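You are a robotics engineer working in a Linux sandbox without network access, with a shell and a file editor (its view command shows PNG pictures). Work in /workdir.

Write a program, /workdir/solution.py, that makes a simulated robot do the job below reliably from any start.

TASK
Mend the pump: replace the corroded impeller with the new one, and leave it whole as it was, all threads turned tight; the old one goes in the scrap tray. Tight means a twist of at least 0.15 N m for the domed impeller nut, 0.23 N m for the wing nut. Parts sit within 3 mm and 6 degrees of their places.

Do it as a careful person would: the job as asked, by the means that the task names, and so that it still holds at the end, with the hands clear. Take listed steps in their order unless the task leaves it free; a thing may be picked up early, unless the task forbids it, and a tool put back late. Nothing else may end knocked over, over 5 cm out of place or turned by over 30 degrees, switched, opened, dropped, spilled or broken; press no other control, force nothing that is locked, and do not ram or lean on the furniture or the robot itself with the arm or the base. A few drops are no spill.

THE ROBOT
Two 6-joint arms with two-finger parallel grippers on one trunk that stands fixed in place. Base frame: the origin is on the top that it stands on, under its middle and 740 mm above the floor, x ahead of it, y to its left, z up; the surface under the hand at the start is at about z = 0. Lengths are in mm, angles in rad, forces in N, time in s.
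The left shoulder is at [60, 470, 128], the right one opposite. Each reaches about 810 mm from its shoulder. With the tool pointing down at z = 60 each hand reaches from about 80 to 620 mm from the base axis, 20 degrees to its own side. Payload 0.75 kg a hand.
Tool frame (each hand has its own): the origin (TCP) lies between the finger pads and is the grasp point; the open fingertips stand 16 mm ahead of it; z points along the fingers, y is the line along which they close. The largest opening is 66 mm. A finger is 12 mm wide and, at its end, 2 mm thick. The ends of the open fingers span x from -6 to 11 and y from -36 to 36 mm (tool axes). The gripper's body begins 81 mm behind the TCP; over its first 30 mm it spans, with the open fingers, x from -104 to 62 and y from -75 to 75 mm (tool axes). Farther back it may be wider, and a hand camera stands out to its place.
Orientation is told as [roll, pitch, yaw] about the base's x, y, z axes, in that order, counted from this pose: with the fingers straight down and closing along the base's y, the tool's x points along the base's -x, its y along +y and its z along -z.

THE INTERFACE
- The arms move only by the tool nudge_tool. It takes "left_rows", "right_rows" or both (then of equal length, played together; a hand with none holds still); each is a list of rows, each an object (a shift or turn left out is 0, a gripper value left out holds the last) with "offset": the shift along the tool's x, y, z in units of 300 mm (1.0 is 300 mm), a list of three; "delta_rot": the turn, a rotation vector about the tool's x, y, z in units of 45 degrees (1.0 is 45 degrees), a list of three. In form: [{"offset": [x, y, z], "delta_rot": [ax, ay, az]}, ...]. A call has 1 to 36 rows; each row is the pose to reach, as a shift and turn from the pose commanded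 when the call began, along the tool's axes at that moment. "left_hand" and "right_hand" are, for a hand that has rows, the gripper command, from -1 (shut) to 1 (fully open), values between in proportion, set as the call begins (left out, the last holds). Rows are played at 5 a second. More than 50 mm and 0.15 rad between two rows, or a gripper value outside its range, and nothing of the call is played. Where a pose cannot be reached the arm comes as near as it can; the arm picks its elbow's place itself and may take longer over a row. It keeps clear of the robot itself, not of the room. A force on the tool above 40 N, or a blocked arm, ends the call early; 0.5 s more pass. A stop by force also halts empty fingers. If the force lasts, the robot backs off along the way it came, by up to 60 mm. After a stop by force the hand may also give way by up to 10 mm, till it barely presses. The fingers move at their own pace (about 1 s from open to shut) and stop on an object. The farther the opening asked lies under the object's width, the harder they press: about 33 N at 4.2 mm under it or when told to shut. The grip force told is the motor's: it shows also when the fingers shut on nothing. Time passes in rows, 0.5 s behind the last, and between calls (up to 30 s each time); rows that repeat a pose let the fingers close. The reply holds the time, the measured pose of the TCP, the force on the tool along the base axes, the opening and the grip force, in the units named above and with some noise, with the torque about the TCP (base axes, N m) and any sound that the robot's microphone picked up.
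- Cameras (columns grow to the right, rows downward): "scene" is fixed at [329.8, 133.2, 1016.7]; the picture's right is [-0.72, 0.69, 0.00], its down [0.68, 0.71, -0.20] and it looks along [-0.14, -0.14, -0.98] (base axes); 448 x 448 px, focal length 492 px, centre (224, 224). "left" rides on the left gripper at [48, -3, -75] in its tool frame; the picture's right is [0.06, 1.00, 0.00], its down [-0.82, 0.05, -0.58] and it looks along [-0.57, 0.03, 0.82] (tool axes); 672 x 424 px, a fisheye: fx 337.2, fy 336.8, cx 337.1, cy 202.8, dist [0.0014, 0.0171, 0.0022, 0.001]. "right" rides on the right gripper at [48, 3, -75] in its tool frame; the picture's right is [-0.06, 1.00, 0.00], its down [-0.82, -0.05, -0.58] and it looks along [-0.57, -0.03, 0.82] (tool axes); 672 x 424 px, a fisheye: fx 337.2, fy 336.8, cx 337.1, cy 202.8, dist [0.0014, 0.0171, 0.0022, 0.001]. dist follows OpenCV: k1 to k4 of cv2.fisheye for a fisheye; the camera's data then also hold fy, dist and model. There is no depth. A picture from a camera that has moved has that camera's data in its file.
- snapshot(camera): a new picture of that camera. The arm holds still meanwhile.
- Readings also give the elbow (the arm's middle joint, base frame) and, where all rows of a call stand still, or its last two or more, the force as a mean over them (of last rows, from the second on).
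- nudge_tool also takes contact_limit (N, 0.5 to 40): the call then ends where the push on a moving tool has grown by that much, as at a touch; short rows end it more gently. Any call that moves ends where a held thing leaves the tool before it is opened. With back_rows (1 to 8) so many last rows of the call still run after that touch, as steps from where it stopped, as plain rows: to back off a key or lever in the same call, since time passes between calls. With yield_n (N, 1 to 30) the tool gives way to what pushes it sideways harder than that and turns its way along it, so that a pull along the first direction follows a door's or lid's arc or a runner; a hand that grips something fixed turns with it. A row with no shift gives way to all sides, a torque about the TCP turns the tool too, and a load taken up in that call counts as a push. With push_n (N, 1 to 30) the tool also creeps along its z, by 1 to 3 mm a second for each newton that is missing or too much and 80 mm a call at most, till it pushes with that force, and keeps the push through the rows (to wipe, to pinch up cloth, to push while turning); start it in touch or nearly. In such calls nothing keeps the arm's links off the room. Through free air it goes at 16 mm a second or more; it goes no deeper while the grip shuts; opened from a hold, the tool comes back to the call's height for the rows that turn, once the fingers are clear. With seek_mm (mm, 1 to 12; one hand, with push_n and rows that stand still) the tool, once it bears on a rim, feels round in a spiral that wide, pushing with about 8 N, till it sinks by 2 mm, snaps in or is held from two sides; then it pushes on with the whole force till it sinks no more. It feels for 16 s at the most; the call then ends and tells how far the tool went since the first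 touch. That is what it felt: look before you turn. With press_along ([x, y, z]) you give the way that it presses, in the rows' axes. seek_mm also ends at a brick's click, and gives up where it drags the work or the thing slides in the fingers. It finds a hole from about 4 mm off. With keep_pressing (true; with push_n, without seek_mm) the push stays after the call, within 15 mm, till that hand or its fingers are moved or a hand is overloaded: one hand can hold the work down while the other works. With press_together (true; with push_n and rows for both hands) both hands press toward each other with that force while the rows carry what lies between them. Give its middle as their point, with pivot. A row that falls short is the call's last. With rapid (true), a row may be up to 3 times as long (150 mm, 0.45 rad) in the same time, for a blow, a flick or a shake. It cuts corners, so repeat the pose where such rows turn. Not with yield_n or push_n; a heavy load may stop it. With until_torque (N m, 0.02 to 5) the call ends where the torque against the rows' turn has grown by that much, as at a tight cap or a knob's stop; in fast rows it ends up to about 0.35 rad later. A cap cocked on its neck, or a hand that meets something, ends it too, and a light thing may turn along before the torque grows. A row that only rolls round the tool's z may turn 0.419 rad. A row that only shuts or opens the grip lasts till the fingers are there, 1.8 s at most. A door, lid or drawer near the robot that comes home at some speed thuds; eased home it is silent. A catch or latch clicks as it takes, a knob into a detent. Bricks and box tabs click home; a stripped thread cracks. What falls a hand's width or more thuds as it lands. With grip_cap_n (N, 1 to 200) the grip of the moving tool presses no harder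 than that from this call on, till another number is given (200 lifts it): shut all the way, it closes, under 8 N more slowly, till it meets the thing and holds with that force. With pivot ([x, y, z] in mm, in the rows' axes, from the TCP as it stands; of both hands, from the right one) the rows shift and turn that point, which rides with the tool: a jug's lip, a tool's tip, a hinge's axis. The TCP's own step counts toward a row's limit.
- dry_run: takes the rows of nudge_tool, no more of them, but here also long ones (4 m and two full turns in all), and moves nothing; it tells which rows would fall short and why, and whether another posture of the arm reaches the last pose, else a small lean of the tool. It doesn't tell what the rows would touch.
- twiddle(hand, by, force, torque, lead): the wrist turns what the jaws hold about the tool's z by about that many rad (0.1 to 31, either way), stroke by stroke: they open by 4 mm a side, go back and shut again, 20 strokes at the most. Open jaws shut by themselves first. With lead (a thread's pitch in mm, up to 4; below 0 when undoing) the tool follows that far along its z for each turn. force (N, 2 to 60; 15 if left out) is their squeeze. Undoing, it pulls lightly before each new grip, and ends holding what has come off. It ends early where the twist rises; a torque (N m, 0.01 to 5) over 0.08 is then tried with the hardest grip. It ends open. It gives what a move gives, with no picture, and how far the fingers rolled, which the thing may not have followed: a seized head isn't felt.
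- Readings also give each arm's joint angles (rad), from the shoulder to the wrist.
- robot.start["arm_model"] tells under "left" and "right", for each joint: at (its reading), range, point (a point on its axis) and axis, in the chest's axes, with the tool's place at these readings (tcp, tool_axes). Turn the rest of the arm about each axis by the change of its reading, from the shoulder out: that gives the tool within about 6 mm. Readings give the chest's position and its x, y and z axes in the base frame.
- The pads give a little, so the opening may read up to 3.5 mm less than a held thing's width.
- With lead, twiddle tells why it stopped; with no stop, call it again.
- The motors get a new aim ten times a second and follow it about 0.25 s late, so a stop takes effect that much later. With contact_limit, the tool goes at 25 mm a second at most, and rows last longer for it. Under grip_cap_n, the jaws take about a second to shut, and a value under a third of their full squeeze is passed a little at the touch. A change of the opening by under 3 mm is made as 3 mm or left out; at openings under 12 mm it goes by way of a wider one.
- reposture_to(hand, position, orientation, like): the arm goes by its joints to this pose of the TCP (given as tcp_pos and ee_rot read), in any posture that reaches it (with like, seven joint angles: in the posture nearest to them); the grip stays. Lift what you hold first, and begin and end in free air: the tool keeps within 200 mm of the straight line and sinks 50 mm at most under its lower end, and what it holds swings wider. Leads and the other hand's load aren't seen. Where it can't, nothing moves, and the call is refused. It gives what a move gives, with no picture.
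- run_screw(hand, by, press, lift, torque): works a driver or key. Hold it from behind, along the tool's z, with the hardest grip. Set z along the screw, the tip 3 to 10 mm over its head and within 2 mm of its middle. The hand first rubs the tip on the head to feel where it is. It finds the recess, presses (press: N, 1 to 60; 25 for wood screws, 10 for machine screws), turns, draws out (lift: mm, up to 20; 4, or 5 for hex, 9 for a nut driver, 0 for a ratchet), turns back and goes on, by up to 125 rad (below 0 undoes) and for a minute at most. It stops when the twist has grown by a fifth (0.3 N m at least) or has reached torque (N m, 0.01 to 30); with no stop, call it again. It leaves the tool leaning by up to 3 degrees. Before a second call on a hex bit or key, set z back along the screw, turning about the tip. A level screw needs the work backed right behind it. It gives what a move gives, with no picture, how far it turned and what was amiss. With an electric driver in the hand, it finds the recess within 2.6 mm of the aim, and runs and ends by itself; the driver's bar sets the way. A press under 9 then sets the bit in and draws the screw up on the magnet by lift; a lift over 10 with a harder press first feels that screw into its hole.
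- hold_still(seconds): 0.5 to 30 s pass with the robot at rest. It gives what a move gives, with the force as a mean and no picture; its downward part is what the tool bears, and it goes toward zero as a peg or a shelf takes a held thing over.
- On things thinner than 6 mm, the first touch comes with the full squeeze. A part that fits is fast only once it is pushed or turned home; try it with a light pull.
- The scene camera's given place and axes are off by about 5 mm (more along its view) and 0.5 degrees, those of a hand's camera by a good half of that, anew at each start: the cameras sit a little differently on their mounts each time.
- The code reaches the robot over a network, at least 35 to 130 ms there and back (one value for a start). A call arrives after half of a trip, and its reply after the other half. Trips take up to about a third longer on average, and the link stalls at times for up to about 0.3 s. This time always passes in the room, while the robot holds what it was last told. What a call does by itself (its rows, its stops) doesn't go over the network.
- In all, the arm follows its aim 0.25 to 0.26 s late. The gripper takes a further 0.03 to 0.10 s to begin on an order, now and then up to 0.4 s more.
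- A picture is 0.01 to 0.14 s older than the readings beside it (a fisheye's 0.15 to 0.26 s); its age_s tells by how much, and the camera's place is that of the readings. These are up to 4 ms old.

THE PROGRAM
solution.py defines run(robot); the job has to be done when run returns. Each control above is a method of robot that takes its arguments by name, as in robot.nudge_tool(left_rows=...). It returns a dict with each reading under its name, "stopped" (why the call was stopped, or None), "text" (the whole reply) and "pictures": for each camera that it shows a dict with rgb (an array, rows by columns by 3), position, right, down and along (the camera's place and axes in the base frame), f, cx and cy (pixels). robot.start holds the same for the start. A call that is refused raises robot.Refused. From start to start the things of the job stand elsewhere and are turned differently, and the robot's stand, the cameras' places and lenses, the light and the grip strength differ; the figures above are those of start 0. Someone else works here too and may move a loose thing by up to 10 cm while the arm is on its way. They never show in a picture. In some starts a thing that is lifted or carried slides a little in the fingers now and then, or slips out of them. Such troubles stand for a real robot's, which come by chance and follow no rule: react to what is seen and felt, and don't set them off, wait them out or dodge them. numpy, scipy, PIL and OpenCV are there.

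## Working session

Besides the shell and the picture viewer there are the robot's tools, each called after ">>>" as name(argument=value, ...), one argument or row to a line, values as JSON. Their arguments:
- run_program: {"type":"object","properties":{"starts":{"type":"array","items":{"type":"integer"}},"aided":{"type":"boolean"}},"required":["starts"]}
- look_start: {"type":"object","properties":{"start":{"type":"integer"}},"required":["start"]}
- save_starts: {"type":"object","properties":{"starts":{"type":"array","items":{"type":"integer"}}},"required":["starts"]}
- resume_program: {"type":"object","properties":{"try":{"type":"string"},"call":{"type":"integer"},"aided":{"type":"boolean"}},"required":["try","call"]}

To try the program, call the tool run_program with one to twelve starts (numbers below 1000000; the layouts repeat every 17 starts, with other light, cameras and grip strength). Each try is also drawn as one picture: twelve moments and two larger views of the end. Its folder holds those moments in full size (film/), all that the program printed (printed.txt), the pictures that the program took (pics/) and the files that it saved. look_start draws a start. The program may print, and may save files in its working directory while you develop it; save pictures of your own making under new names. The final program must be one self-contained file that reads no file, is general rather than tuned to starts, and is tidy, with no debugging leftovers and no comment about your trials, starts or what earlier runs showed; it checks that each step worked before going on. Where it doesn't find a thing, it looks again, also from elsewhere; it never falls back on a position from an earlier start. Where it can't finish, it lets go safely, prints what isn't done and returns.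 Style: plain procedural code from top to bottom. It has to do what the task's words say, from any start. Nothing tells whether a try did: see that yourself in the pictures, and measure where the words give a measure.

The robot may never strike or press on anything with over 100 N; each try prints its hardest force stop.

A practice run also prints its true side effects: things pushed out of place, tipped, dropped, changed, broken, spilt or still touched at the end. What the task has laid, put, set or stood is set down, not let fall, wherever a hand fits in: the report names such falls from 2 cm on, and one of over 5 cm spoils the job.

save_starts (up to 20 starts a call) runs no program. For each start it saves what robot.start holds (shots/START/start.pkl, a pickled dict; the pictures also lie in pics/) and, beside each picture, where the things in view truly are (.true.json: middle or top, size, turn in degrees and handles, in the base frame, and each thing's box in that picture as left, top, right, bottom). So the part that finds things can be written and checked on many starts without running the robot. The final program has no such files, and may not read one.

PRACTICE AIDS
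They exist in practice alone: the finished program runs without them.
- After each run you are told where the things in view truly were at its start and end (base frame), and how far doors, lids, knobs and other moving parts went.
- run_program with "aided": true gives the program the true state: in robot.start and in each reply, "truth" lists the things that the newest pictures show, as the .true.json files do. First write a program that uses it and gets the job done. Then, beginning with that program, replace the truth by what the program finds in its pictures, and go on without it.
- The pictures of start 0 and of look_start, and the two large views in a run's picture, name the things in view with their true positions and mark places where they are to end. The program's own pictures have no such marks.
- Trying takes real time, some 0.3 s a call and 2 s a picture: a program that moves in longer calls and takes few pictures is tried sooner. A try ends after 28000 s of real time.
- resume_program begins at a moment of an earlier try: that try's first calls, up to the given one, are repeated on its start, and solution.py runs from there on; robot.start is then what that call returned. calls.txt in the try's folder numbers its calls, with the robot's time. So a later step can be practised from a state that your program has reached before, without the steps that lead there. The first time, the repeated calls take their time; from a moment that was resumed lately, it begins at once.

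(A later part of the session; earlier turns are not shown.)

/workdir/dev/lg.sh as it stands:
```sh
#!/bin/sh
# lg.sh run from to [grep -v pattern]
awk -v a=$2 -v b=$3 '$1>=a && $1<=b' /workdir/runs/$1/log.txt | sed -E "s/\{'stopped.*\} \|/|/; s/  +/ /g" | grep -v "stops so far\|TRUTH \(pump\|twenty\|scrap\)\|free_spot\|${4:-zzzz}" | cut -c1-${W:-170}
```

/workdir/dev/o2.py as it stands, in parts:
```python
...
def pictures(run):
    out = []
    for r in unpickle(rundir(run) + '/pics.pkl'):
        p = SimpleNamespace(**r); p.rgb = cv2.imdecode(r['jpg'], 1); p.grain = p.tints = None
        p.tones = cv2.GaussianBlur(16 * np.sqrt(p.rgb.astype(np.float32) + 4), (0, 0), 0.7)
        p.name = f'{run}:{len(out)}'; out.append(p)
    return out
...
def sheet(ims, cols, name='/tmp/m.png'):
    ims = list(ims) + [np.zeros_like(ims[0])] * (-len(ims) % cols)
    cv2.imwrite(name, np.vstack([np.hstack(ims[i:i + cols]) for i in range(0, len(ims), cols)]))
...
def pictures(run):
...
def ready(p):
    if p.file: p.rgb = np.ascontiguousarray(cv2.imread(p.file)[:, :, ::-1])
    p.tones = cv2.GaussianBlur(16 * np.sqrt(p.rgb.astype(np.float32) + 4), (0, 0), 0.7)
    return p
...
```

```bash
cd /workdir/dev; W=200 ./lg.sh 033_start9 285 470 'TRUTH wing\|TRUTH blue\|fit WING\|TRUTH shaft' | grep -v "^ *[0-9]* [0-9.]* fit IMPELLER.*off $"
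```

```text
 286 576.7 - trim left [146. -68.7 137.7] yaw -60.0 lean 20.6 1.00 => None | miss [-0.5 -0.4 2.2 -0. -0.1 -0.2]
 287 576.7 TRUTH corroded impeller (140.0, -70.0, 117.0, 97.0, 1)
 287 578.4 - shut_on left 22.30 2.50 => None l [146.7 -71.2 137.9] yaw -60.3 lean 21.3 q6 0.45 F [1.1, -3.6, 0.2] T [-0.05, -0.15, -0.08] w 22.1 g 33.3
 288 578.4 fit IMPELLER pic288 score 0.47 n 230 [146.7 -69.9 107.2] yaw 93.6 lean 0.3 off [ 0.1 0.7 0.5 0.3 -0.3 3.5]
 289 578.4 TRUTH corroded impeller (140.0, -69.0, 144.0, 97.0, 0)
 289 581.7 - target_now corroded impeller [101.1 171.8 4. ] => [101.1 171.8 4. ] yaw 120.0 lean 0.0 
 289 581.7 > hover corroded impeller [101.1 171.8 4. ] yaw 120.0 lean 0.0 110
 290 581.7 TRUTH corroded impeller (95.0, 174.0, 123.0, 123.0, 1)
 290 585.6 - travel left [101.8 171.3 144.4] yaw -33.8 lean 21.7 => None | l [102.1 172.3 144.4] yaw -33.3 lean 21.6 q6 1.21 F [0.7, -0.1, -0.2] T [0.06, 0.01, 0.0] w 22.1 g 33.0
 291 585.6 fit IMPELLER pic291 score 0.42 n 230 [101.3 172.9 113.7] yaw 119.5 lean 0.6 off [ 0. -0.1 -0.1 -0.1 0.6 -1. ]
 291 585.6 > set_down corroded impeller [101.1 171.8 4. ] yaw 120.0 lean 0.0
 291 585.6 > hover corroded impeller [101.1 171.8 4. ] yaw 120.0 lean 0.0 14
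 292 585.6 TRUTH corroded impeller (97.0, 173.0, 28.0, 124.0, 1)
 292 588.3 - travel left [101.9 171.1 48.5] yaw -32.8 lean 21.2 => None | l [103.2 170.5 49.6] yaw -32.9 lean 21.6 q6 1.41 F [0.0, 0.7, -0.9] T [0.01, -0.03, 0.0] w 22.1 g 33.2
 293 588.3 fit IMPELLER pic293 score 0.45 n 234 [102.3 171.4 19.3] yaw 120.3 lean 0.7 off [0.5 0.2 0.3 0.2 0.2 0.4]
 294 588.3 TRUTH corroded impeller (96.0, 173.0, 17.0, 124.0, 1)
 295 590.0 TRUTH corroded impeller (97.0, 171.0, 14.0, 123.0, 0)
 296 591.5 TRUTH corroded impeller (97.0, 170.0, 14.0, 124.0, 0)
 296 592.9 - press left 4.50 => None | l [103.3 167.9 35.8] yaw -32.9 lean 21.8 q6 1.46 F [-1.6, 3.7, 13.8] T [0.17, 0.01, -0.03] w 22.1 g 33.0
 296 592.9 > release corroded impeller
 300 597.2 fit IMPELLER pic300 score 0.46 n 322 [102.8 168.7 5.7] yaw 122.9 lean 1.1 off [-0.2 -0.4 0.2 -0.7 0.8 2.6]
 300 597.2 - see_loose pic300 corroded impeller => True 
 300 597.2 ======== step 6 push_on new impeller cpu 32
 300 597.2 - plan new impeller left None => [None, inf] 
 300 597.2 - plan new impeller right None => [ns, 2.42] 
 300 597.2 > take new impeller right ns
 301 602.0 - travel left [310.1 399.5 320. ] yaw -0.0 lean 0.0 => None | l [309.5 397.9 318.2] yaw -1.0 lean 1.7 q6 0.23 F [-1.6, 0.7, -1.6] T [-0.05, -0.08, 0.03] w 42.2 g 0.0
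 302 606.1 - travel right [262.6 -80.8 79.8] yaw -5.4 lean 11.5 42 => None | r [262. -77.8 79.8] yaw -5.1 lean 10.7 q6 1.07 F [0.6, 0.9, 0.7] T [-0.08, 0.0, -0.03] w 41.9 g 0.1
 303 606.1 fit IMPELLER pic303 score 0.74 n 332 [250.8 -77.7 -0.4] yaw -83.4 lean 0.4 off [-1. 4. -1.5 -0.3 0.2 -3. ]
 303 606.1 - see_loose pic303 new impeller => True 
 304 608.0 - travel right [259.6 -79. 45. ] yaw -8.4 lean 11.5 42 => None | r [259.3 -78.5 45. ] yaw -8.2 lean 11.6 q6 1.08 F [1.3, 0.5, 0.7] T [-0.03, 0.0, 0.03] w 41.9 g 0.1
 305 608.0 fit IMPELLER pic305 score 0.72 n 306 [250.4 -77.8 -0.9] yaw -83.3 lean 0.4 off [ 0. -0.4 -0.6 -0.4 0.2 0.1]
 305 608.0 - see_loose pic305 new impeller => True 
 307 611.0 - trim right [256.1 -78.6 28.7] yaw -8.3 lean 11.5 1.00 => None | miss [ 0.2 0.3 -0.4 -0.2 -0.2 0.3]
 308 611.0 TRUTH new impeller (245.0, -77.0, 10.0, 157.0, 0)
 308 612.6 - shut_on right 22.30 2.50 => None r [255.5 -78.6 28.9] yaw -8.7 lean 11.9 q6 1.08 F [-0.1, 0.0, 0.1] T [0.01, 0.07, 0.02] w 22.4 g 33.4
 309 612.6 TRUTH new impeller (245.0, -77.0, 10.0, 158.0, 0)
 309 612.6 fit IMPELLER pic309 score 0.70 n 233 [250.7 -78.2 -0.7] yaw -83.2 lean 0.1 off [ 0. 0.1 0.4 -0.1 0.1 0.1]
 310 612.6 TRUTH new impeller (251.0, -78.0, 52.0, 158.0, 0)
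 310 614.7 - target_now new impeller None => [147. -70.3 107. ] yaw 90.0 lean 0.0 
 310 614.7 > line_up new impeller <lambda> 142.00
 311 614.7 TRUTH new impeller (141.0, -73.0, 163.0, -29.0, 0)
 312 623.6 - travel right [142.3 -69. 183.4] yaw 164.5 lean 11.7 => None | r [142.6 -71.3 182.8] yaw 164.5 lean 12.0 q6 -1.38 F [0.1, -0.1, 0.0] T [-0.02, 0.03, 0.02] w 22.4 g 32.9
 313 623.6 fit IMPELLER pic313 score 0.68 n 236 [148.8 -73. 154.1] yaw 90.7 lean 1.0 off [-0.1 -0.3 0.6 -0.6 -0.1 0.8]
 313 623.6 fit pump pic313 score 0.80 n 254 [147.9 -70.1 0.7] yaw 89.9 lean 0.1 off [ 0.1 -1.2 0.7 0.1 -0. -0.1]
 314 623.6 TRUTH new impeller (139.0, -70.0, 155.0, -30.0, 1)
 314 625.2 - travel right [142.3 -68.4 173.9] yaw 163.8 lean 11.1 => None | r [141.2 -67.6 174.7] yaw 164.1 lean 11.3 q6 -1.37 F [-0.1, 1.3, -0.5] T [-0.03, 0.0, 0.0] w 22.4 g 33.0
 315 625.2 fit IMPELLER pic315 score 0.68 n 237 [147. -69.6 145.9] yaw 90.7 lean 0.3 off [-0.1 -0. 0.3 -0. 0.2 0.3]
 315 625.2 fit pump pic315 score 0.79 n 256 [147.6 -69.9 -0.1] yaw 90.0 lean 0.0 off [ 0.1 -0.6 -0.1 0. 0. -0. ]
 316 625.2 TRUTH new impeller (140.0, -70.0, 150.0, -30.0, 1)
 316 627.1 - trim right [142.3 -68.3 170.6] yaw 163.5 lean 11.1 2.50 [-0.6 0.1 29. ] => None | miss [ 0.4 -0.4 0.7 0.2 0.1 -0.3]
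 316 627.1 < line_up => None [ 0.4 0.4 34.3] yaw 0.3 lean 0.2
 317 627.1 TRUTH new impeller (140.0, -70.0, 138.0, -30.0, 1)
 318 628.9 TRUTH new impeller (141.0, -71.0, 137.0, -30.0, 1)
 319 629.9 TRUTH new impeller (141.0, -70.0, 137.0, -30.0, 1)
 319 631.0 - trim right [142.3 -68.3 157.6] yaw 163.5 lean 11.1 2.50 [-0.6 0.1 29. ] => None | miss [-0.4 -0. 1.3 -0.2 -0.1 0.2]
 320 631.0 TRUTH new impeller (140.0, -70.0, 131.0, -31.0, 2)
 321 632.6 TRUTH new impeller (140.0, -70.0, 130.0, -30.0, 2)
 321 634.5 - press right 7 => None | r [142.1 -68. 150. ] yaw 163.4 lean 10.6 q6 -1.35 F [-2.6, -2.5, 12.7] T [-0.13, 0.05, -0.01] w 22.4 g 33.5
 322 634.5 fit IMPELLER pic322 score 0.69 n 237 [147.7 -69.6 121.8] yaw 90.0 lean 0.9 off [-0. 0. 0.2 -0. -0. 0.1]
 323 634.5 TRUTH new impeller (141.0, -69.0, 155.0, -31.0, 2)
 323 637.2 > line_up new impeller <lambda> 142.00
 324 637.2 TRUTH new impeller (141.0, -70.0, 163.0, -31.0, 1)
 324 638.3 - travel right [142.4 -68.2 182.4] yaw 163.4 lean 11.0 => None | r [143.2 -68.3 182.3] yaw 162.9 lean 10.9 q6 -1.36 F [-0.8, -2.4, -1.5] T [0.04, 0.04, -0.06] w 22.4 g 33.1
 325 638.3 fit IMPELLER pic325 score 0.68 n 237 [148.7 -70.3 153.8] yaw 89.4 lean 0.2 off [ 0. 0.1 -0.2 0.3 0.1 -0.1]
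 325 638.3 fit pump pic325 score 0.79 n 252 [147.1 -69.9 0.3] yaw 90.0 lean 0.1 off [ 0.1 -0.3 0.3 0.1 0. 0. ]
 326 638.3 TRUTH new impeller (141.0, -71.0, 154.0, -30.0, 1)
 326 639.7 - travel right [142.3 -68.3 173.6] yaw 163.5 lean 11.3 => None | r [143.1 -68.6 173.6] yaw 163.7 lean 11.1 q6 -1.37 F [0.9, 1.0, 0.3] T [-0.02, 0.03, -0.02] w 22.4 g 33.0
 327 639.7 fit IMPELLER pic327 score 0.68 n 236 [148.3 -70.7 145. ] yaw 90.2 lean 0.2 off [-0. -0. 0.1 -0. -0. 0.1]
 327 639.7 fit pump pic327 score 0.79 n 250 [146.9 -69.8 -0.1] yaw 90.0 lean 0.0 off [-0. 0.2 -0.1 -0. -0. -0. ]
 328 639.7 TRUTH new impeller (141.0, -70.0, 150.0, -30.0, 1)
 328 641.2 - trim right [142.3 -68.3 170.5] yaw 163.4 lean 11.2 2.50 [-0.6 0.1 29. ] => None | miss [-0.5 -0.3 0.8 -0. -0.1 0.1]
 328 641.2 < line_up => None [ 0.3 -0.5 34.2] yaw -0.1 lean 0.1
 329 641.2 TRUTH new impeller (141.0, -71.0, 138.0, -31.0, 1)
 331 644.1 TRUTH new impeller (141.0, -71.0, 137.0, -31.0, 1)
 332 645.1 TRUTH new impeller (141.0, -71.0, 136.0, -31.0, 1)
 333 646.1 TRUTH new impeller (141.0, -69.0, 135.0, -31.0, 1)
 333 647.3 - trim right [142.3 -68.3 157.5] yaw 163.4 lean 11.2 2.50 [-0.6 0.1 29. ] => None | miss [-0.2 -0.9 2.6 -0.1 -0.1 0.2]
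 334 647.3 TRUTH new impeller (140.0, -70.0, 130.0, -30.0, 1)
 335 650.5 - press right 7 => None | r [141.7 -67.6 149.8] yaw 163.4 lean 11.2 q6 -1.35 F [-2.3, -4.2, 12.3] T [-0.13, 0.09, 0.03] w 22.4 g 33.7
 336 650.5 fit IMPELLER pic336 score 0.68 n 237 [147.4 -69.5 121.6] yaw 89.9 lean 0.4 off [-0. -0. 0.1 -0.2 -0.1 -0. ]
 337 650.5 TRUTH new impeller (141.0, -69.0, 156.0, -31.0, 1)
 337 653.3 > line_up new impeller <lambda> 142.00
 338 653.3 TRUTH new impeller (141.0, -69.0, 162.0, -27.0, 1)
 338 654.3 - travel right [142.3 -67.8 182.5] yaw 166.9 lean 11.1 => None | r [142.6 -67.2 181.3] yaw 166.5 lean 11.2 q6 -1.42 F [-0.2, 0.1, -2.5] T [-0.01, -0.01, 0.01] w 22.4 g 33.0
 339 654.3 fit IMPELLER pic339 score 0.69 n 238 [148.1 -68.8 153. ] yaw 93.1 lean 0.4 off [ 0. 0.1 -0.2 0.2 0.2 0. ]
 339 654.3 fit pump pic339 score 0.79 n 255 [147.1 -69.7 0.3] yaw 90.0 lean 0.1 off [ 0.2 -0.3 0.3 0.1 0. -0. ]
 340 654.3 TRUTH new impeller (141.0, -69.0, 155.0, -27.0, 1)
 340 655.8 - travel right [142.3 -67.9 173.6] yaw 166.9 lean 11.2 => None | r [142.3 -67.4 174.9] yaw 166.9 lean 11.1 q6 -1.42 F [0.3, 1.6, -0.7] T [0.03, 0.02, 0.02] w 22.4 g 33.2
 341 655.8 fit IMPELLER pic341 score 0.69 n 237 [147.9 -69.2 146.4] yaw 93.6 lean 0.1 off [-0. -0. 0.1 0.1 0.1 0.1]
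 341 655.8 fit pump pic341 score 0.79 n 255 [147. -70.2 0. ] yaw 90.0 lean 0.1 off [-0.2 -0.2 0. 0.1 0.1 0. ]
 342 655.8 TRUTH new impeller (141.0, -71.0, 150.0, -27.0, 1)
 343 657.8 TRUTH new impeller (141.0, -70.0, 149.0, -27.0, 1)
 343 658.8 - trim right [142.3 -67.8 170.6] yaw 166.8 lean 11.2 2.50 [-0.7 0.2 29. ] => None | miss [-0.1 0.1 1.7 -0.1 0. -0.1]
 343 658.8 < line_up => None [ 0.6 -0.1 33.3] yaw 3.6 lean 0.1
 344 658.8 TRUTH new impeller (141.0, -70.0, 139.0, -27.0, 1)
 344 660.4 - trim right [142.3 -67.8 157.6] yaw 166.8 lean 11.2 2.50 [-0.7 0.2 29. ] => None | miss [ 0.2 0.2 -0.8 -0.3 0. -0.2]
 345 660.4 TRUTH new impeller (140.0, -70.0, 132.0, -27.0, 1)
 346 662.0 TRUTH new impeller (140.0, -70.0, 130.0, -27.0, 1)
 346 663.7 - press right 7 => None | r [141.6 -67.8 149.7] yaw 167.1 lean 11.2 q6 -1.41 F [-1.1, -2.8, 10.8] T [-0.11, 0.0, -0.03] w 22.4 g 33.0
 347 663.7 fit IMPELLER pic347 score 0.69 n 237 [147.4 -69.4 121.4] yaw 93.7 lean 0.7 off [ 0. -0. 0.2 -0.2 -0.3 -0. ]
 348 663.7 TRUTH new impeller (140.0, -69.0, 156.0, -27.0, 1)
 348 666.5 > line_up new impeller <lambda> 142.00
 349 666.5 TRUTH new impeller (139.0, -70.0, 163.0, -33.0, 1)
 349 667.9 - travel right [142.5 -68.6 182.4] yaw 160.0 lean 11.1 => None | r [141.1 -67.9 182.8] yaw 160.5 lean 11.1 q6 -1.32 F [0.0, -2.4, -1.6] T [0.04, 0.01, 0.06] w 22.4 g 33.1
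 350 667.9 fit IMPELLER pic350 score 0.69 n 237 [146.6 -70.2 154.1] yaw 87.0 lean 0.2 off [ 0. 0. -0.3 0.2 0.1 -0.1]
 350 667.9 fit pump pic350 score 0.78 n 254 [147.2 -69.8 0.1] yaw 90.0 lean 0.0 off [ 0.1 -0.1 0.1 -0. 0. -0. ]
 351 667.9 TRUTH new impeller (140.0, -71.0, 154.0, -34.0, 1)
 351 669.4 - travel right [142.4 -68.7 173.7] yaw 160.0 lean 11.3 => None | r [141.8 -68.6 172.9] yaw 160.0 lean 11.2 q6 -1.31 F [0.2, 0.1, -0.4] T [-0.02, 0.05, 0.01] w 22.4 g 32.7
 352 669.4 TRUTH new impeller (140.0, -71.0, 153.0, -34.0, 1)
 352 669.4 fit IMPELLER pic352 score 0.68 n 237 [147.2 -70.9 144.1] yaw 86.6 lean 0.1 off [-0. -0. 0. -0. 0. 0.]
 352 669.4 fit pump pic352 score 0.80 n 251 [146.9 -69.8 -0.3] yaw 90.0 lean 0.1 off [ 0.1 -0. -0.3 0.1 0.1 -0. ]
 353 669.4 TRUTH new impeller (141.0, -71.0, 151.0, -34.0, 1)
 353 670.9 - trim right [142.4 -68.6 170.7] yaw 160.0 lean 11.2 2.50 [-0.7 0.1 29.1] => None | miss [-0.4 0.1 -0.6 -0.1 -0.1 0.1]
 353 670.9 < line_up => None [-0.8 -0.4 35.6] yaw -3.5 lean 0.1
 354 670.9 TRUTH new impeller (141.0, -70.0, 138.0, -34.0, 1)
 355 672.8 TRUTH new impeller (141.0, -73.0, 137.0, -34.0, 1)
 356 673.8 TRUTH new impeller (141.0, -72.0, 137.0, -34.0, 1)
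 357 674.8 TRUTH new impeller (141.0, -72.0, 136.0, -34.0, 1)
 358 676.9 - trim right [142.4 -68.6 157.7] yaw 160.0 lean 11.2 2.50 [-0.7 0.1 29.1] => None | miss [-0.3 0.9 1.6 0.5 0. 0.2]
 359 676.9 TRUTH new impeller (140.0, -70.0, 131.0, -34.0, 1)
 360 678.6 TRUTH new impeller (140.0, -70.0, 130.0, -34.0, 1)
 360 680.2 - press right 7 => None | r [141.5 -67.5 149.9] yaw 160.1 lean 11.0 q6 -1.29 F [-2.0, -2.1, 12.1] T [-0.09, 0.02, -0.03] w 22.4 g 32.7
 361 680.2 fit IMPELLER pic361 score 0.69 n 236 [147.2 -69.8 121.4] yaw 86.7 lean 0.5 off [-0. -0. 0.1 -0.1 -0.1 -0. ]
 362 680.2 TRUTH new impeller (141.0, -69.0, 156.0, -34.0, 2)
 362 682.9 > line_up new impeller <lambda> 142.00
 363 682.9 TRUTH new impeller (140.0, -69.0, 163.0, -37.0, 1)
 363 684.0 - travel right [141.9 -67.6 182.6] yaw 156.6 lean 11.2 => None | r [142. -66.5 183. ] yaw 156.8 lean 11.0 q6 -1.26 F [0.0, -2.5, -1.9] T [0.01, -0.01, 0.05] w 22.4 g 32.8
 364 684.0 fit IMPELLER pic364 score 0.69 n 237 [147.3 -68.9 154.4] yaw 83.3 lean 0.2 off [ 0. 0. -0.1 0.1 0.2 -0.1]
 364 684.0 fit pump pic364 score 0.78 n 249 [146.9 -69.9 0.4] yaw 90.0 lean 0.2 off [ 0. -0.2 0.4 0.2 0.1 -0. ]
 365 684.0 TRUTH new impeller (140.0, -70.0, 153.0, -37.0, 1)
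 365 685.4 - travel right [141.9 -67.7 173.7] yaw 156.7 lean 11.2 => None | r [142. -67.4 172.7] yaw 156.5 lean 11.1 q6 -1.25 F [0.8, 2.0, -1.3] T [-0.04, 0.0, 0.04] w 22.4 g 33.1
 366 685.4 fit IMPELLER pic366 score 0.69 n 236 [147.1 -70.1 143.7] yaw 83.0 lean 0.3 off [-0. -0. 0. 0.2 0.1 0.1]
 366 685.4 fit pump pic366 score 0.78 n 248 [146.5 -70. -0.1] yaw 90.0 lean 0.2 off [ 0. 0.2 -0.1 0.2 0.1 0. ]
 367 685.4 TRUTH new impeller (141.0, -71.0, 150.0, -37.0, 1)
 368 686.9 TRUTH new impeller (139.0, -70.0, 151.0, -37.0, 1)
 369 687.9 TRUTH new impeller (140.0, -70.0, 151.0, -37.0, 1)
 369 689.0 - trim right [141.8 -67.7 170.6] yaw 156.6 lean 11.4 2.50 [-0.7 0.2 29.1] => None | miss [ 0.3 -0.4 0.4 -0.2 0. 0. ]
 369 689.0 < line_up => None [ 0.4 1. 34.6] yaw -6.9 lean 0.2
 370 689.0 TRUTH new impeller (140.0, -71.0, 139.0, -37.0, 1)
 370 690.8 - trim right [141.8 -67.7 157.6] yaw 156.6 lean 11.4 2.50 [-0.7 0.2 29.1] => None | miss [-0.2 0.4 -1.1 -0.2 0.2 -0.1]
 371 690.8 TRUTH new impeller (140.0, -71.0, 132.0, -37.0, 1)
 372 692.5 TRUTH new impeller (140.0, -70.0, 130.0, -37.0, 1)
 372 694.1 - press right 7 => None | r [141.5 -67.4 150. ] yaw 156.7 lean 11.5 q6 -1.23 F [-1.7, -1.2, 10.6] T [-0.1, 0.06, 0.0] w 22.4 g 33.6
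 373 694.1 fit IMPELLER pic373 score 0.68 n 237 [147.3 -69.5 121.1] yaw 83.3 lean 0.6 off [-0. -0. -0.1 -0.1 -0. -0. ]
 374 694.1 TRUTH new impeller (140.0, -70.0, 157.0, -37.0, 1)
 374 696.8 > line_up new impeller <lambda> 142.00
 375 696.8 TRUTH new impeller (140.0, -70.0, 161.0, -23.0, 1)
 375 699.3 - travel right [142.9 -68.8 182.7] yaw 170.3 lean 11.3 => None | r [141.6 -68.5 181. ] yaw 170.4 lean 11.2 q6 -1.48 F [0.2, 0.6, -0.1] T [-0.02, 0.04, 0.05] w 22.4 g 33.2
 376 699.3 fit IMPELLER pic376 score 0.70 n 237 [147.3 -69.8 152.3] yaw 97.1 lean 0.2 off [-0. 0. 0.2 -0.1 -0.1 0.1]
 376 699.3 fit pump pic376 score 0.79 n 265 [146.9 -69.8 0.2] yaw 90.1 lean 0.2 off [ 0.1 -0.1 0.2 0.1 0.1 0.1]
 377 699.3 TRUTH new impeller (140.0, -70.0, 155.0, -23.0, 1)
 377 700.7 - travel right [143. -68.7 173.6] yaw 170.2 lean 11.1 => None | r [141.7 -68.2 174.3] yaw 170.4 lean 11.2 q6 -1.48 F [-1.1, 0.5, -0.4] T [-0.03, 0.03, 0.04] w 22.4 g 32.8
 378 700.7 fit IMPELLER pic378 score 0.71 n 237 [147.5 -69.5 145.9] yaw 97.2 lean 0.0 off [-0. -0. 0.1 0. -0. 0.1]
 378 700.7 fit pump pic378 score 0.79 n 262 [147.1 -69.6 0.2] yaw 90.1 lean 0.1 off [ 0.2 -0.1 0.2 0.1 0. 0.1]
 379 700.7 TRUTH new impeller (142.0, -70.0, 151.0, -24.0, 2)
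 379 702.2 - trim right [143. -68.7 170.5] yaw 170.2 lean 11.2 2.50 [-0.6 0.2 28.9] => None | miss [-0.2 0.2 -0. 0. -0.2 0.1]
 379 702.2 < line_up => None [-0.2 -0.9 35. ] yaw 6.7 lean 0.2
 380 702.2 TRUTH new impeller (143.0, -71.0, 137.0, -24.0, 1)
 381 704.0 TRUTH new impeller (142.0, -70.0, 136.0, -24.0, 1)
 381 705.0 - trim right [143. -68.7 157.5] yaw 170.2 lean 11.2 2.50 [-0.6 0.2 28.9] => None | miss [-0.4 0.2 1.6 0.1 -0. 0.2]
 382 705.0 TRUTH new impeller (140.0, -70.0, 131.0, -24.0, 1)
 383 706.6 TRUTH new impeller (140.0, -70.0, 130.0, -24.0, 1)
 383 708.3 - press right 7 => None | r [141.7 -68.2 149.7] yaw 170.2 lean 11.3 q6 -1.46 F [-1.3, -3.3, 12.7] T [-0.11, 0.06, -0.03] w 22.4 g 32.7
 384 708.3 fit IMPELLER pic384 score 0.69 n 237 [147.5 -69.4 121.6] yaw 96.9 lean 0.5 off [ 0. -0. 0.1 -0.1 -0.3 -0.1]
 385 708.3 TRUTH new impeller (142.0, -70.0, 157.0, -24.0, 1)
 385 711.0 > put_aside new impeller [right]
 385 711.0 - target_now new impeller [ 180. -200. 0.] => [ 180. -200. 0.] yaw -90.0 lean 0.0 
 385 711.0 > hover new impeller [ 180. -200. 0.] yaw -90.0 lean 0.0 60
 386 711.0 TRUTH new impeller (176.0, -199.0, 72.0, 149.0, 2)
 387 719.3 TRUTH new impeller (176.0, -199.0, 71.0, 149.0, 2)
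 387 720.3 - travel right [ 184.7 -201.7 88.4] yaw -16.6 lean 11.1 => None | r [ 184.9 -201.3 90.2] yaw -16.7 lean 11.2 q6 1.20 F [-1.1, 1.0, -0.7] T [-0.04, 0.02, 0.01] w 22.4 g 33.2
 388 720.3 fit IMPELLER pic388 score 0.67 n 229 [ 180.8 -199.7 60.8] yaw -91.3 lean 1.3 off [ 0.3 0.5 -1.1 0.8 0. -1.2]
 388 720.3 > set_down new impeller [ 180. -200. 0.] yaw -90.0 lean 0.0
 388 720.3 > hover new impeller [ 180. -200. 0.] yaw -90.0 lean 0.0 14
 389 720.3 TRUTH new impeller (177.0, -198.0, 25.0, 150.0, 0)
 389 722.4 - travel right [ 184.5 -201.3 43.5] yaw -15.4 lean 11.9 => None | r [ 186.1 -199.5 43.8] yaw -15.7 lean 11.7 q6 1.14 F [-0.1, 0.6, -0.9] T [-0.07, -0.01, -0.02] w 22.4 g 33.2
 390 722.4 fit IMPELLER pic390 score 0.69 n 228 [ 181.9 -198.1 14.4] yaw -90.2 lean 0.3 off [-0. 0. 0.2 0.1 -0.1 0.2]
 391 722.4 TRUTH new impeller (175.0, -199.0, 14.0, 151.0, 0)
 392 724.1 TRUTH new impeller (175.0, -198.0, 10.0, 151.0, 0)
 393 727.0 - press right 4.50 => None | r [ 184.5 -199.5 28.8] yaw -15.4 lean 12.3 q6 1.11 F [-0.3, -3.5, 16.1] T [-0.19, 0.11, 0.06] w 22.4 g 33.0
 393 727.0 > release new impeller
 397 731.4 fit IMPELLER pic397 score 0.69 n 327 [ 180. -198.5 -0.3] yaw -89.7 lean 0.5 off [ 0.2 0.5 0.1 -0.3 0.3 0.1]
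 397 731.4 - see_loose pic397 new impeller => True 
 397 731.4 PRINT Mishap: it does not go down to its seat.
 397 731.4 > back_off
 399 736.0 > hunt new impeller
 400 739.5 - travel right [ 169.3 -170.6 225. ] yaw -68.9 lean 0.0 66 => None | r [ 168.6 -172.5 223.6] yaw -68.8 lean 0.3 q6 2.43 F [-0.7, -2.7, -1.7] T [-0.01, 0.0, 0.05] w 65.9 g 0.0
 401 739.5 - find new impeller [pic401] [] [ 180.1 -198.6 9.7] 200 => True 
 401 739.5 > inspect new impeller
 402 744.0 - travel right [ 181.7 -198.4 67.5] yaw -30.0 lean 0.0 42 => None | r [ 182.3 -196.8 67.2] yaw -29.7 lean 0.1 q6 1.67 F [0.1, 0.7, 1.0] T [-0.03, -0.01, -0.01] w 41.9 g 0.0
 403 744.0 fit IMPELLER pic403 score 0.63 n 337 [ 180.1 -198.2 -0.6] yaw 30.6 lean 1.3 off [-1.3 1.2 -0.1 -1.2 0.5 1.5]
 403 744.0 - keyed_side pic403 [ 180.1 -198.2 -0.6] yaw 30.6 lean 1.3 => [ 180.1 -198.2 -0.6] yaw 150.5 lean 1.3 
 403 744.0 - see_loose pic403 new impeller => True 
 403 744.0 - plan new impeller left None => [None, inf] 
 403 744.0 - plan new impeller right None => [ns, 1.53] 
 403 744.0 > take new impeller right ns
 404 751.4 - travel right [ 180.8 -195.1 79.9] yaw 75.6 lean 0.0 42 => None | r [ 179.5 -195.8 79.8] yaw 75.5 lean 0.1 q6 -0.16 F [-0.3, 0.1, 0.8] T [-0.03, 0.01, -0.03] w 41.9 g 0.0
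 405 751.4 fit IMPELLER pic405 score 0.67 n 341 [ 180.6 -199.2 -0.1] yaw 151.2 lean 0.2 off [-1. 0.8 0.5 0.2 -0. 0.6]
 405 751.4 - see_loose pic405 new impeller => True 
 406 753.3 - travel right [ 181.3 -196.2 46.4] yaw 76.2 lean 0.0 42 => None | r [ 182.6 -197.6 46.5] yaw 75.8 lean 0.1 q6 -0.17 F [-0.6, -0.1, 0.6] T [-0.03, -0.02, -0.02] w 41.9 g 0.0
 407 753.3 fit IMPELLER pic407 score 0.69 n 324 [ 180.3 -199.1 0.1] yaw 151.6 lean 0.6 off [0.3 0. 0.2 0.6 0.2 0.4]
 407 753.3 - see_loose pic407 new impeller => True 
 412 759.3 - trim right [ 181. -196.1 30.6] yaw 76.6 lean 0.0 1.00 => None | miss [ 0.7 1.9 1.5 0.6 0.1 -0.5]
 413 759.3 TRUTH new impeller (175.0, -199.0, 10.0, 151.0, 0)
 413 761.0 - shut_on right 22.30 2.50 => None r [ 179.9 -198.5 29.2] yaw 77.2 lean 0.8 q6 -0.18 F [-0.2, -1.4, -0.4] T [0.01, -0.03, -0.01] w 22.4 g 32.8
 414 761.0 fit IMPELLER pic414 score 0.65 n 231 [ 180.3 -199.3 -0.7] yaw 151.5 lean 0.3 off [ 0.5 -0.3 -0.8 0.2 0.1 -0. ]
 415 761.0 TRUTH new impeller (174.0, -197.0, 56.0, 151.0, 0)
 415 763.2 - target_now new impeller None => [147.1 -69.7 107. ] yaw 90.0 lean 0.0 
 415 763.2 > line_up new impeller <lambda> 142.00
 416 763.2 TRUTH new impeller (139.0, -71.0, 161.0, 90.0, 1)
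 416 767.7 - travel right [147.1 -69.7 184. ] yaw 15.6 lean 0.6 => None | r [145.4 -70.7 180.5] yaw 15.8 lean 0.8 q6 1.08 F [0.3, -0.4, -0.3] T [0.01, 0.01, 0.06] w 22.4 g 32.8
 417 767.7 fit IMPELLER pic417 score 0.60 n 232 [145.5 -71.3 151.1] yaw 90.3 lean 0.3 off [-0.1 0.1 0.2 0.2 -0.2 0. ]
 417 767.7 fit pump pic417 score 0.73 n 294 [146.5 -70.2 -0.6] yaw 90.2 lean 0.1 off [-0.3 0.9 -0.6 -0.1 0.1 0.2]
 418 767.7 TRUTH new impeller (142.0, -70.0, 155.0, 89.0, 0)
 418 769.2 - travel right [147.1 -69.4 174.7] yaw 15.6 lean 0.6 => None | r [148.1 -68.9 174.3] yaw 15.5 lean 0.7 q6 1.08 F [0.1, 0.2, -0.4] T [-0.06, 0.05, 0.06] w 22.4 g 33.1
 419 769.2 TRUTH new impeller (142.0, -70.0, 154.0, 89.0, 0)
 419 769.2 fit IMPELLER pic419 score 0.60 n 233 [148.1 -69.3 144.6] yaw 90.0 lean 0.1 off [-0. 0.1 0.2 0.1 -0.1 0.1]
 419 769.2 fit pump pic419 score 0.72 n 284 [147.6 -69.5 -0.7] yaw 90.1 lean 0.3 off [ 0.2 0.1 -0.7 -0.2 0. 0.1]
 420 769.2 TRUTH new impeller (142.0, -70.0, 152.0, 89.0, 0)
 421 770.8 TRUTH new impeller (139.0, -71.0, 151.0, 89.0, 1)
 422 771.9 TRUTH new impeller (140.0, -71.0, 150.0, 89.0, 1)
 423 772.9 TRUTH new impeller (142.0, -70.0, 150.0, 89.0, 1)
 424 773.9 TRUTH new impeller (141.0, -72.0, 150.0, 89.0, 1)
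 424 774.9 - trim right [147.1 -69.4 171.5] yaw 15.5 lean 0.6 2.50 [-0.1 0. 29.5] => None | miss [ 0.2 1.3 1.7 0.4 0.2 -0. ]
 424 774.9 < line_up => None [-1.3 0.2 33.3] yaw 0.0 lean 0.5
 425 774.9 TRUTH new impeller (140.0, -70.0, 139.0, 89.0, 1)
 425 776.6 - trim right [147.1 -69.4 158.5] yaw 15.5 lean 0.6 2.50 [-0.1 0. 29.5] => None | miss [ 0.5 -0.2 -0.4 0.1 0.1 -0. ]
 426 776.6 TRUTH new impeller (140.0, -70.0, 132.0, 89.0, 1)
 427 778.2 TRUTH new impeller (140.0, -70.0, 126.0, 89.0, 1)
 428 779.8 TRUTH new impeller (140.0, -70.0, 120.0, 89.0, 0)
 429 781.5 TRUTH new impeller (140.0, -70.0, 117.0, 89.0, 0)
 430 784.7 - press right 7 => None | r [146.3 -68.7 136.8] yaw 15.4 lean 0.4 q6 1.09 F [-1.3, -3.1, 12.9] T [-0.05, 0.02, 0.03] w 22.4 g 33.1
 431 784.7 fit IMPELLER pic431 score 0.58 n 232 [146.7 -69. 107.4] yaw 89.8 lean 0.2 off [ 0. -0.1 -0.1 -0.1 0. -0.2]
 431 784.7 > release new impeller
 435 789.3 fit IMPELLER pic435 score 0.60 n 335 [146.8 -69.5 107.6] yaw 89.8 lean 0.9 off [-0.1 0.3 0.6 -0. -0.9 -0.2]
 435 789.3 - back_on_pump pic435 new impeller => True 
 435 789.3 ======== step 7 screw_on domed nut cpu 45
 435 789.3 - plan domed nut right None => [ns, 0.92] 
 435 789.3 > take domed nut right ns
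 436 794.6 - travel right [ 171.1 -270.4 69.6] yaw 75.0 lean 0.0 35 => None | r [ 172.4 -268. 70.4] yaw 75.1 lean 0.5 q6 -0.25 F [0.0, -0.2, 1.7] T [-0.02, 0.02, -0.04] w 35.2 g 0.0
 437 794.6 fit DOMED_NUT pic437 score 0.60 n 120 [ 171. -271. 1.2] yaw 120.0 lean 0.5 off [-0.5 0.3 1.3 0.5 -0.1 -0. ]
 437 794.6 fit DOMED_NUT pic437 score 0.60 n 120 [ 171. -271. 1.1] yaw 0.0 lean 0.5 off 
 437 794.6 - see_loose pic437 domed nut => True 
 438 796.7 - travel right [ 171.1 -271. 37. ] yaw 75.0 lean 0.0 35 => None | r [ 171.6 -271.6 36.9] yaw 74.7 lean 0.3 q6 -0.24 F [0.6, 0.0, 0.4] T [-0.03, 0.03, 0.02] w 35.2 g 0.1
 439 796.7 fit DOMED_NUT pic439 score 0.57 n 115 [ 170.7 -271.3 1.6] yaw 120.0 lean 0.1 off [-0.1 0.5 0.5 0.1 0.1 -0. ]
 439 796.7 - see_loose pic439 domed nut => True 
 444 802.7 - trim right [ 170.7 -271.3 21.4] yaw 75.0 lean 0.0 1.00 => None | miss [ 0.6 1.4 1.2 0.3 -0.2 0.7]
 445 802.7 TRUTH domed impeller nut (166.0, -271.0, 10.0, 120.0, 0)
 445 804.3 - shut_on right 18.60 2.50 => None r [ 170.3 -272.6 20.2] yaw 74.3 lean 0.4 q6 -0.23 F [-0.5, -0.3, -0.4] T [0.02, -0.01, 0.03] w 18.6 g 33.2
 446 804.3 fit DOMED_NUT pic446 score 0.61 n 76 [ 170.9 -270.6 0.5] yaw 120.1 lean 0.4 off [ 1. -0.9 -1.1 0.4 0.2 0. ]
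 446 804.3 fit DOMED_NUT pic446 score 0.63 n 76 [ 170.9 -270.6 0.2] yaw 120.0 lean 0.8 off 
 447 804.3 TRUTH domed impeller nut (166.0, -271.0, 55.0, 120.0, 0)
 447 806.4 - target_now domed nut None => [147.1 -69.6 127. ] yaw 120.0 lean 0.0 
 447 806.4 - sweep domed nut => 5.76 
 447 806.4 > line_up domed nut <lambda> 141.00
 448 806.4 TRUTH domed impeller nut (139.0, -71.0, 159.0, -164.0, 1)
 448 811.7 - travel right [149.5 -71. 172.7] yaw 150.0 lean 0.0 => None | r [148.3 -71.6 170.2] yaw 150.1 lean 0.6 q6 -1.26 F [0.0, 0.7, 1.1] T [-0.04, 0.0, 0.02] w 18.6 g 33.2
 449 811.7 fit DOMED_NUT pic449 score 0.63 n 77 [146.2 -70.7 150. ] yaw -164.1 lean 0.9 off [ 0.2 -0.3 -0.6 0. 0.3 0. ]
 449 811.7 fit DOMED_NUT pic449 score 0.64 n 78 [146.2 -70.6 149.8] yaw -164.1 lean 1.0 off 
 449 811.7 fit pump pic449 score 0.63 n 275 [147.4 -69.6 0.3] yaw 89.9 lean 0.1 off [-0.2 -0.3 0.3 -0. -0.1 -0.2]
 449 811.7 PRINT Mishap: the domed nut has slid in the fingers.
 449 811.7 > back_off
 450 811.7 TRUTH domed impeller nut (139.0, -71.0, 169.0, -164.0, 1)
 450 813.5 - target_now domed nut None => None 
 450 813.5 > put_aside domed nut [right]
 450 813.5 - target_now domed nut [ 170. -270. 0.] => [ 170. -270. 0.] yaw 180.0 lean 0.0 
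 450 813.5 > hover domed nut [ 170. -270. 0.] yaw 180.0 lean 0.0 60
 451 813.5 TRUTH domed impeller nut (164.0, -269.0, 69.0, -180.0, 1)
 451 817.2 - travel right [ 172.1 -272.3 80.2] yaw 134.3 lean 0.4 => None | r [ 171.3 -270.5 79.9] yaw 134.4 lean 0.6 q6 -1.29 F [0.5, 0.5, 0.5] T [0.02, 0.03, -0.04] w 18.6 g 32.8
 452 817.2 fit DOMED_NUT pic452 score 0.77 n 77 [ 170. -268.7 59.5] yaw -179.9 lean 0.5 off [ 0. -0. -0. -0.1 -0.1 -0. ]
 452 817.2 fit DOMED_NUT pic452 score 0.77 n 77 [ 170. -268.7 59.5] yaw -179.9 lean 0.5 off 
 452 817.2 > set_down domed nut [ 170. -270. 0.] yaw 180.0 lean 0.0
 452 817.2 > hover domed nut [ 170. -270. 0.] yaw 180.0 lean 0.0 14
 453 817.2 TRUTH domed impeller nut (167.0, -271.0, 24.0, -180.0, 1)
 453 819.2 - travel right [ 172.2 -272.3 34.2] yaw 134.3 lean 0.3 => None | r [ 174.1 -272.9 34. ] yaw 134.4 lean 0.4 q6 -1.31 F [-0.1, 0.1, 0.5] T [-0.04, 0.0, 0.0] w 18.6 g 32.8
 454 819.2 fit DOMED_NUT pic454 score 0.77 n 76 [ 172.8 -271.2 14.1] yaw -179.8 lean 0.2 off [-0. 0. 0.1 0. -0.1 -0. ]
 454 819.2 fit DOMED_NUT pic454 score 0.77 n 76 [ 172.7 -271.1 13.9] yaw -179.8 lean 0.2 off 
 455 819.2 TRUTH domed impeller nut (166.0, -271.0, 13.0, -180.0, 0)
 456 821.0 TRUTH domed impeller nut (166.0, -271.0, 10.0, -180.0, 0)
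 457 824.0 - press right 4.50 => None | r [ 173.1 -272.4 19.8] yaw 134.6 lean 0.3 q6 -1.29 F [-2.3, -5.2, 20.5] T [-0.07, 0.1, 0.0] w 18.6 g 33.1
 457 824.0 > release domed nut
 459 825.1 TRUTH domed impeller nut (166.0, -271.0, 10.0, 180.0, 0)
 461 828.4 fit DOMED_NUT pic461 score 0.51 n 121 [ 171.7 -270.6 -0.5] yaw -179.8 lean 0.1 off [-0.9 -0.1 -0.2 0. -0. 0. ]
 461 828.4 - see_loose pic461 domed nut => True 
 461 828.4 - plan domed nut right None => [ns, 0.91] 
 461 828.4 > take domed nut right ns
 462 833.0 - travel right [ 171.7 -270.6 69.3] yaw 75.2 lean 0.0 35 => None | r [ 171.1 -271.6 67.9] yaw 75.3 lean 0.4 q6 -0.25 F [-0.3, 0.6, 1.1] T [0.0, 0.0, 0.01] w 35.5 g 0.1
 463 833.0 fit DOMED_NUT pic463 score 0.63 n 120 [ 171.6 -271.3 1. ] yaw -179.8 lean 0.3 off [ 0.1 0.6 1.5 0.1 -0.3 -0. ]
 463 833.0 fit DOMED_NUT pic463 score 0.63 n 120 [ 171.6 -271.3 1. ] yaw 0.0 lean 0.3 off 
 463 833.0 - see_loose pic463 domed nut => True 
 464 835.1 - travel right [ 171.6 -271.2 36.8] yaw 75.2 lean 0.0 35 => None | r [ 170.9 -271.5 37. ] yaw 75.0 lean 0.3 q6 -0.25 F [0.6, -0.7, 0.6] T [0.0, 0.0, 0.03] w 35.5 g 0.1
 465 835.1 fit DOMED_NUT pic465 score 0.49 n 114 [ 171.3 -271.1 1.3] yaw -179.8 lean 0.4 off [ 0.3 -0.1 0.3 0.2 -0.3 0. ]
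 465 835.1 - see_loose pic465 domed nut => True 
 469 840.1 - trim right [ 171.3 -271.1 21.1] yaw 75.2 lean 0.0 1.00 => None | miss [-0.4 0.1 0. -0.5 -0.3 0.3]
 470 840.1 TRUTH domed impeller nut (167.0, -271.0, 10.0, 179.0, 0)
 470 841.7 - shut_on right 18.60 2.50 => None r [ 171.8 -271.1 21.1] yaw 74.9 lean 0.6 q6 -0.26 F [-0.7, 0.0, -0.1] T [0.02, 0.04, -0.03] w 18.9 g 32.9
```

```bash
cd /workdir/dev; cat vf.py; cat > /tmp/v1.py <<'E'
import sys; sys.path.insert(0,'/workdir/dev')
from o2 import *
a=pictures('033_start3'); b=pictures('033_start16')
ims=[ready(p).rgb[:,:,::-1] for p in (a[9],a[18],b[292],b[297])]
sheet(ims,2)
E
python /tmp/v1.py
```

```text
"""vf.py run half n...: the fits of these pictures"""
from o2 import *
run, half = sys.argv[1], float(sys.argv[2]); pics = pictures(run); fits = unpickle(rundir(run) + '/fits.pkl'); ims = []
size = 320
for n in map(int, sys.argv[3:]):
    p = ready(pics[n])
    for k, name, T, edges, score in [f for f in fits if f[0] == n]:
        c = apply(T, edges[:, :3].mean(0)); uv = project(p, c)[0]; s = size / (2 * (half if name not in ('pump', 'TRAY', 'CASING') else 85) * p.f[0] / norm(c))
        A = np.array([[s, 0, size / 2 - s * uv[0]], [0, s, size / 2 - s * uv[1]]])
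        im = cv2.warpAffine(np.ascontiguousarray(p.rgb[:, :, ::-1]), A, (size, size), flags=cv2.INTER_CUBIC)
        for u, v in project(p, apply(T, edges[:, :3])) @ A[:, :2].T + A[:, 2]: cv2.circle(im, (int(round(u)), int(round(v))), 1, (0, 255, 0), -1)
        cv2.putText(im, f'{n} {name} {score:.2f} {len(edges)}', (2, 14), 0, .5, (255, 255, 255)); ims.append(im)
sheet(ims, 5)
```

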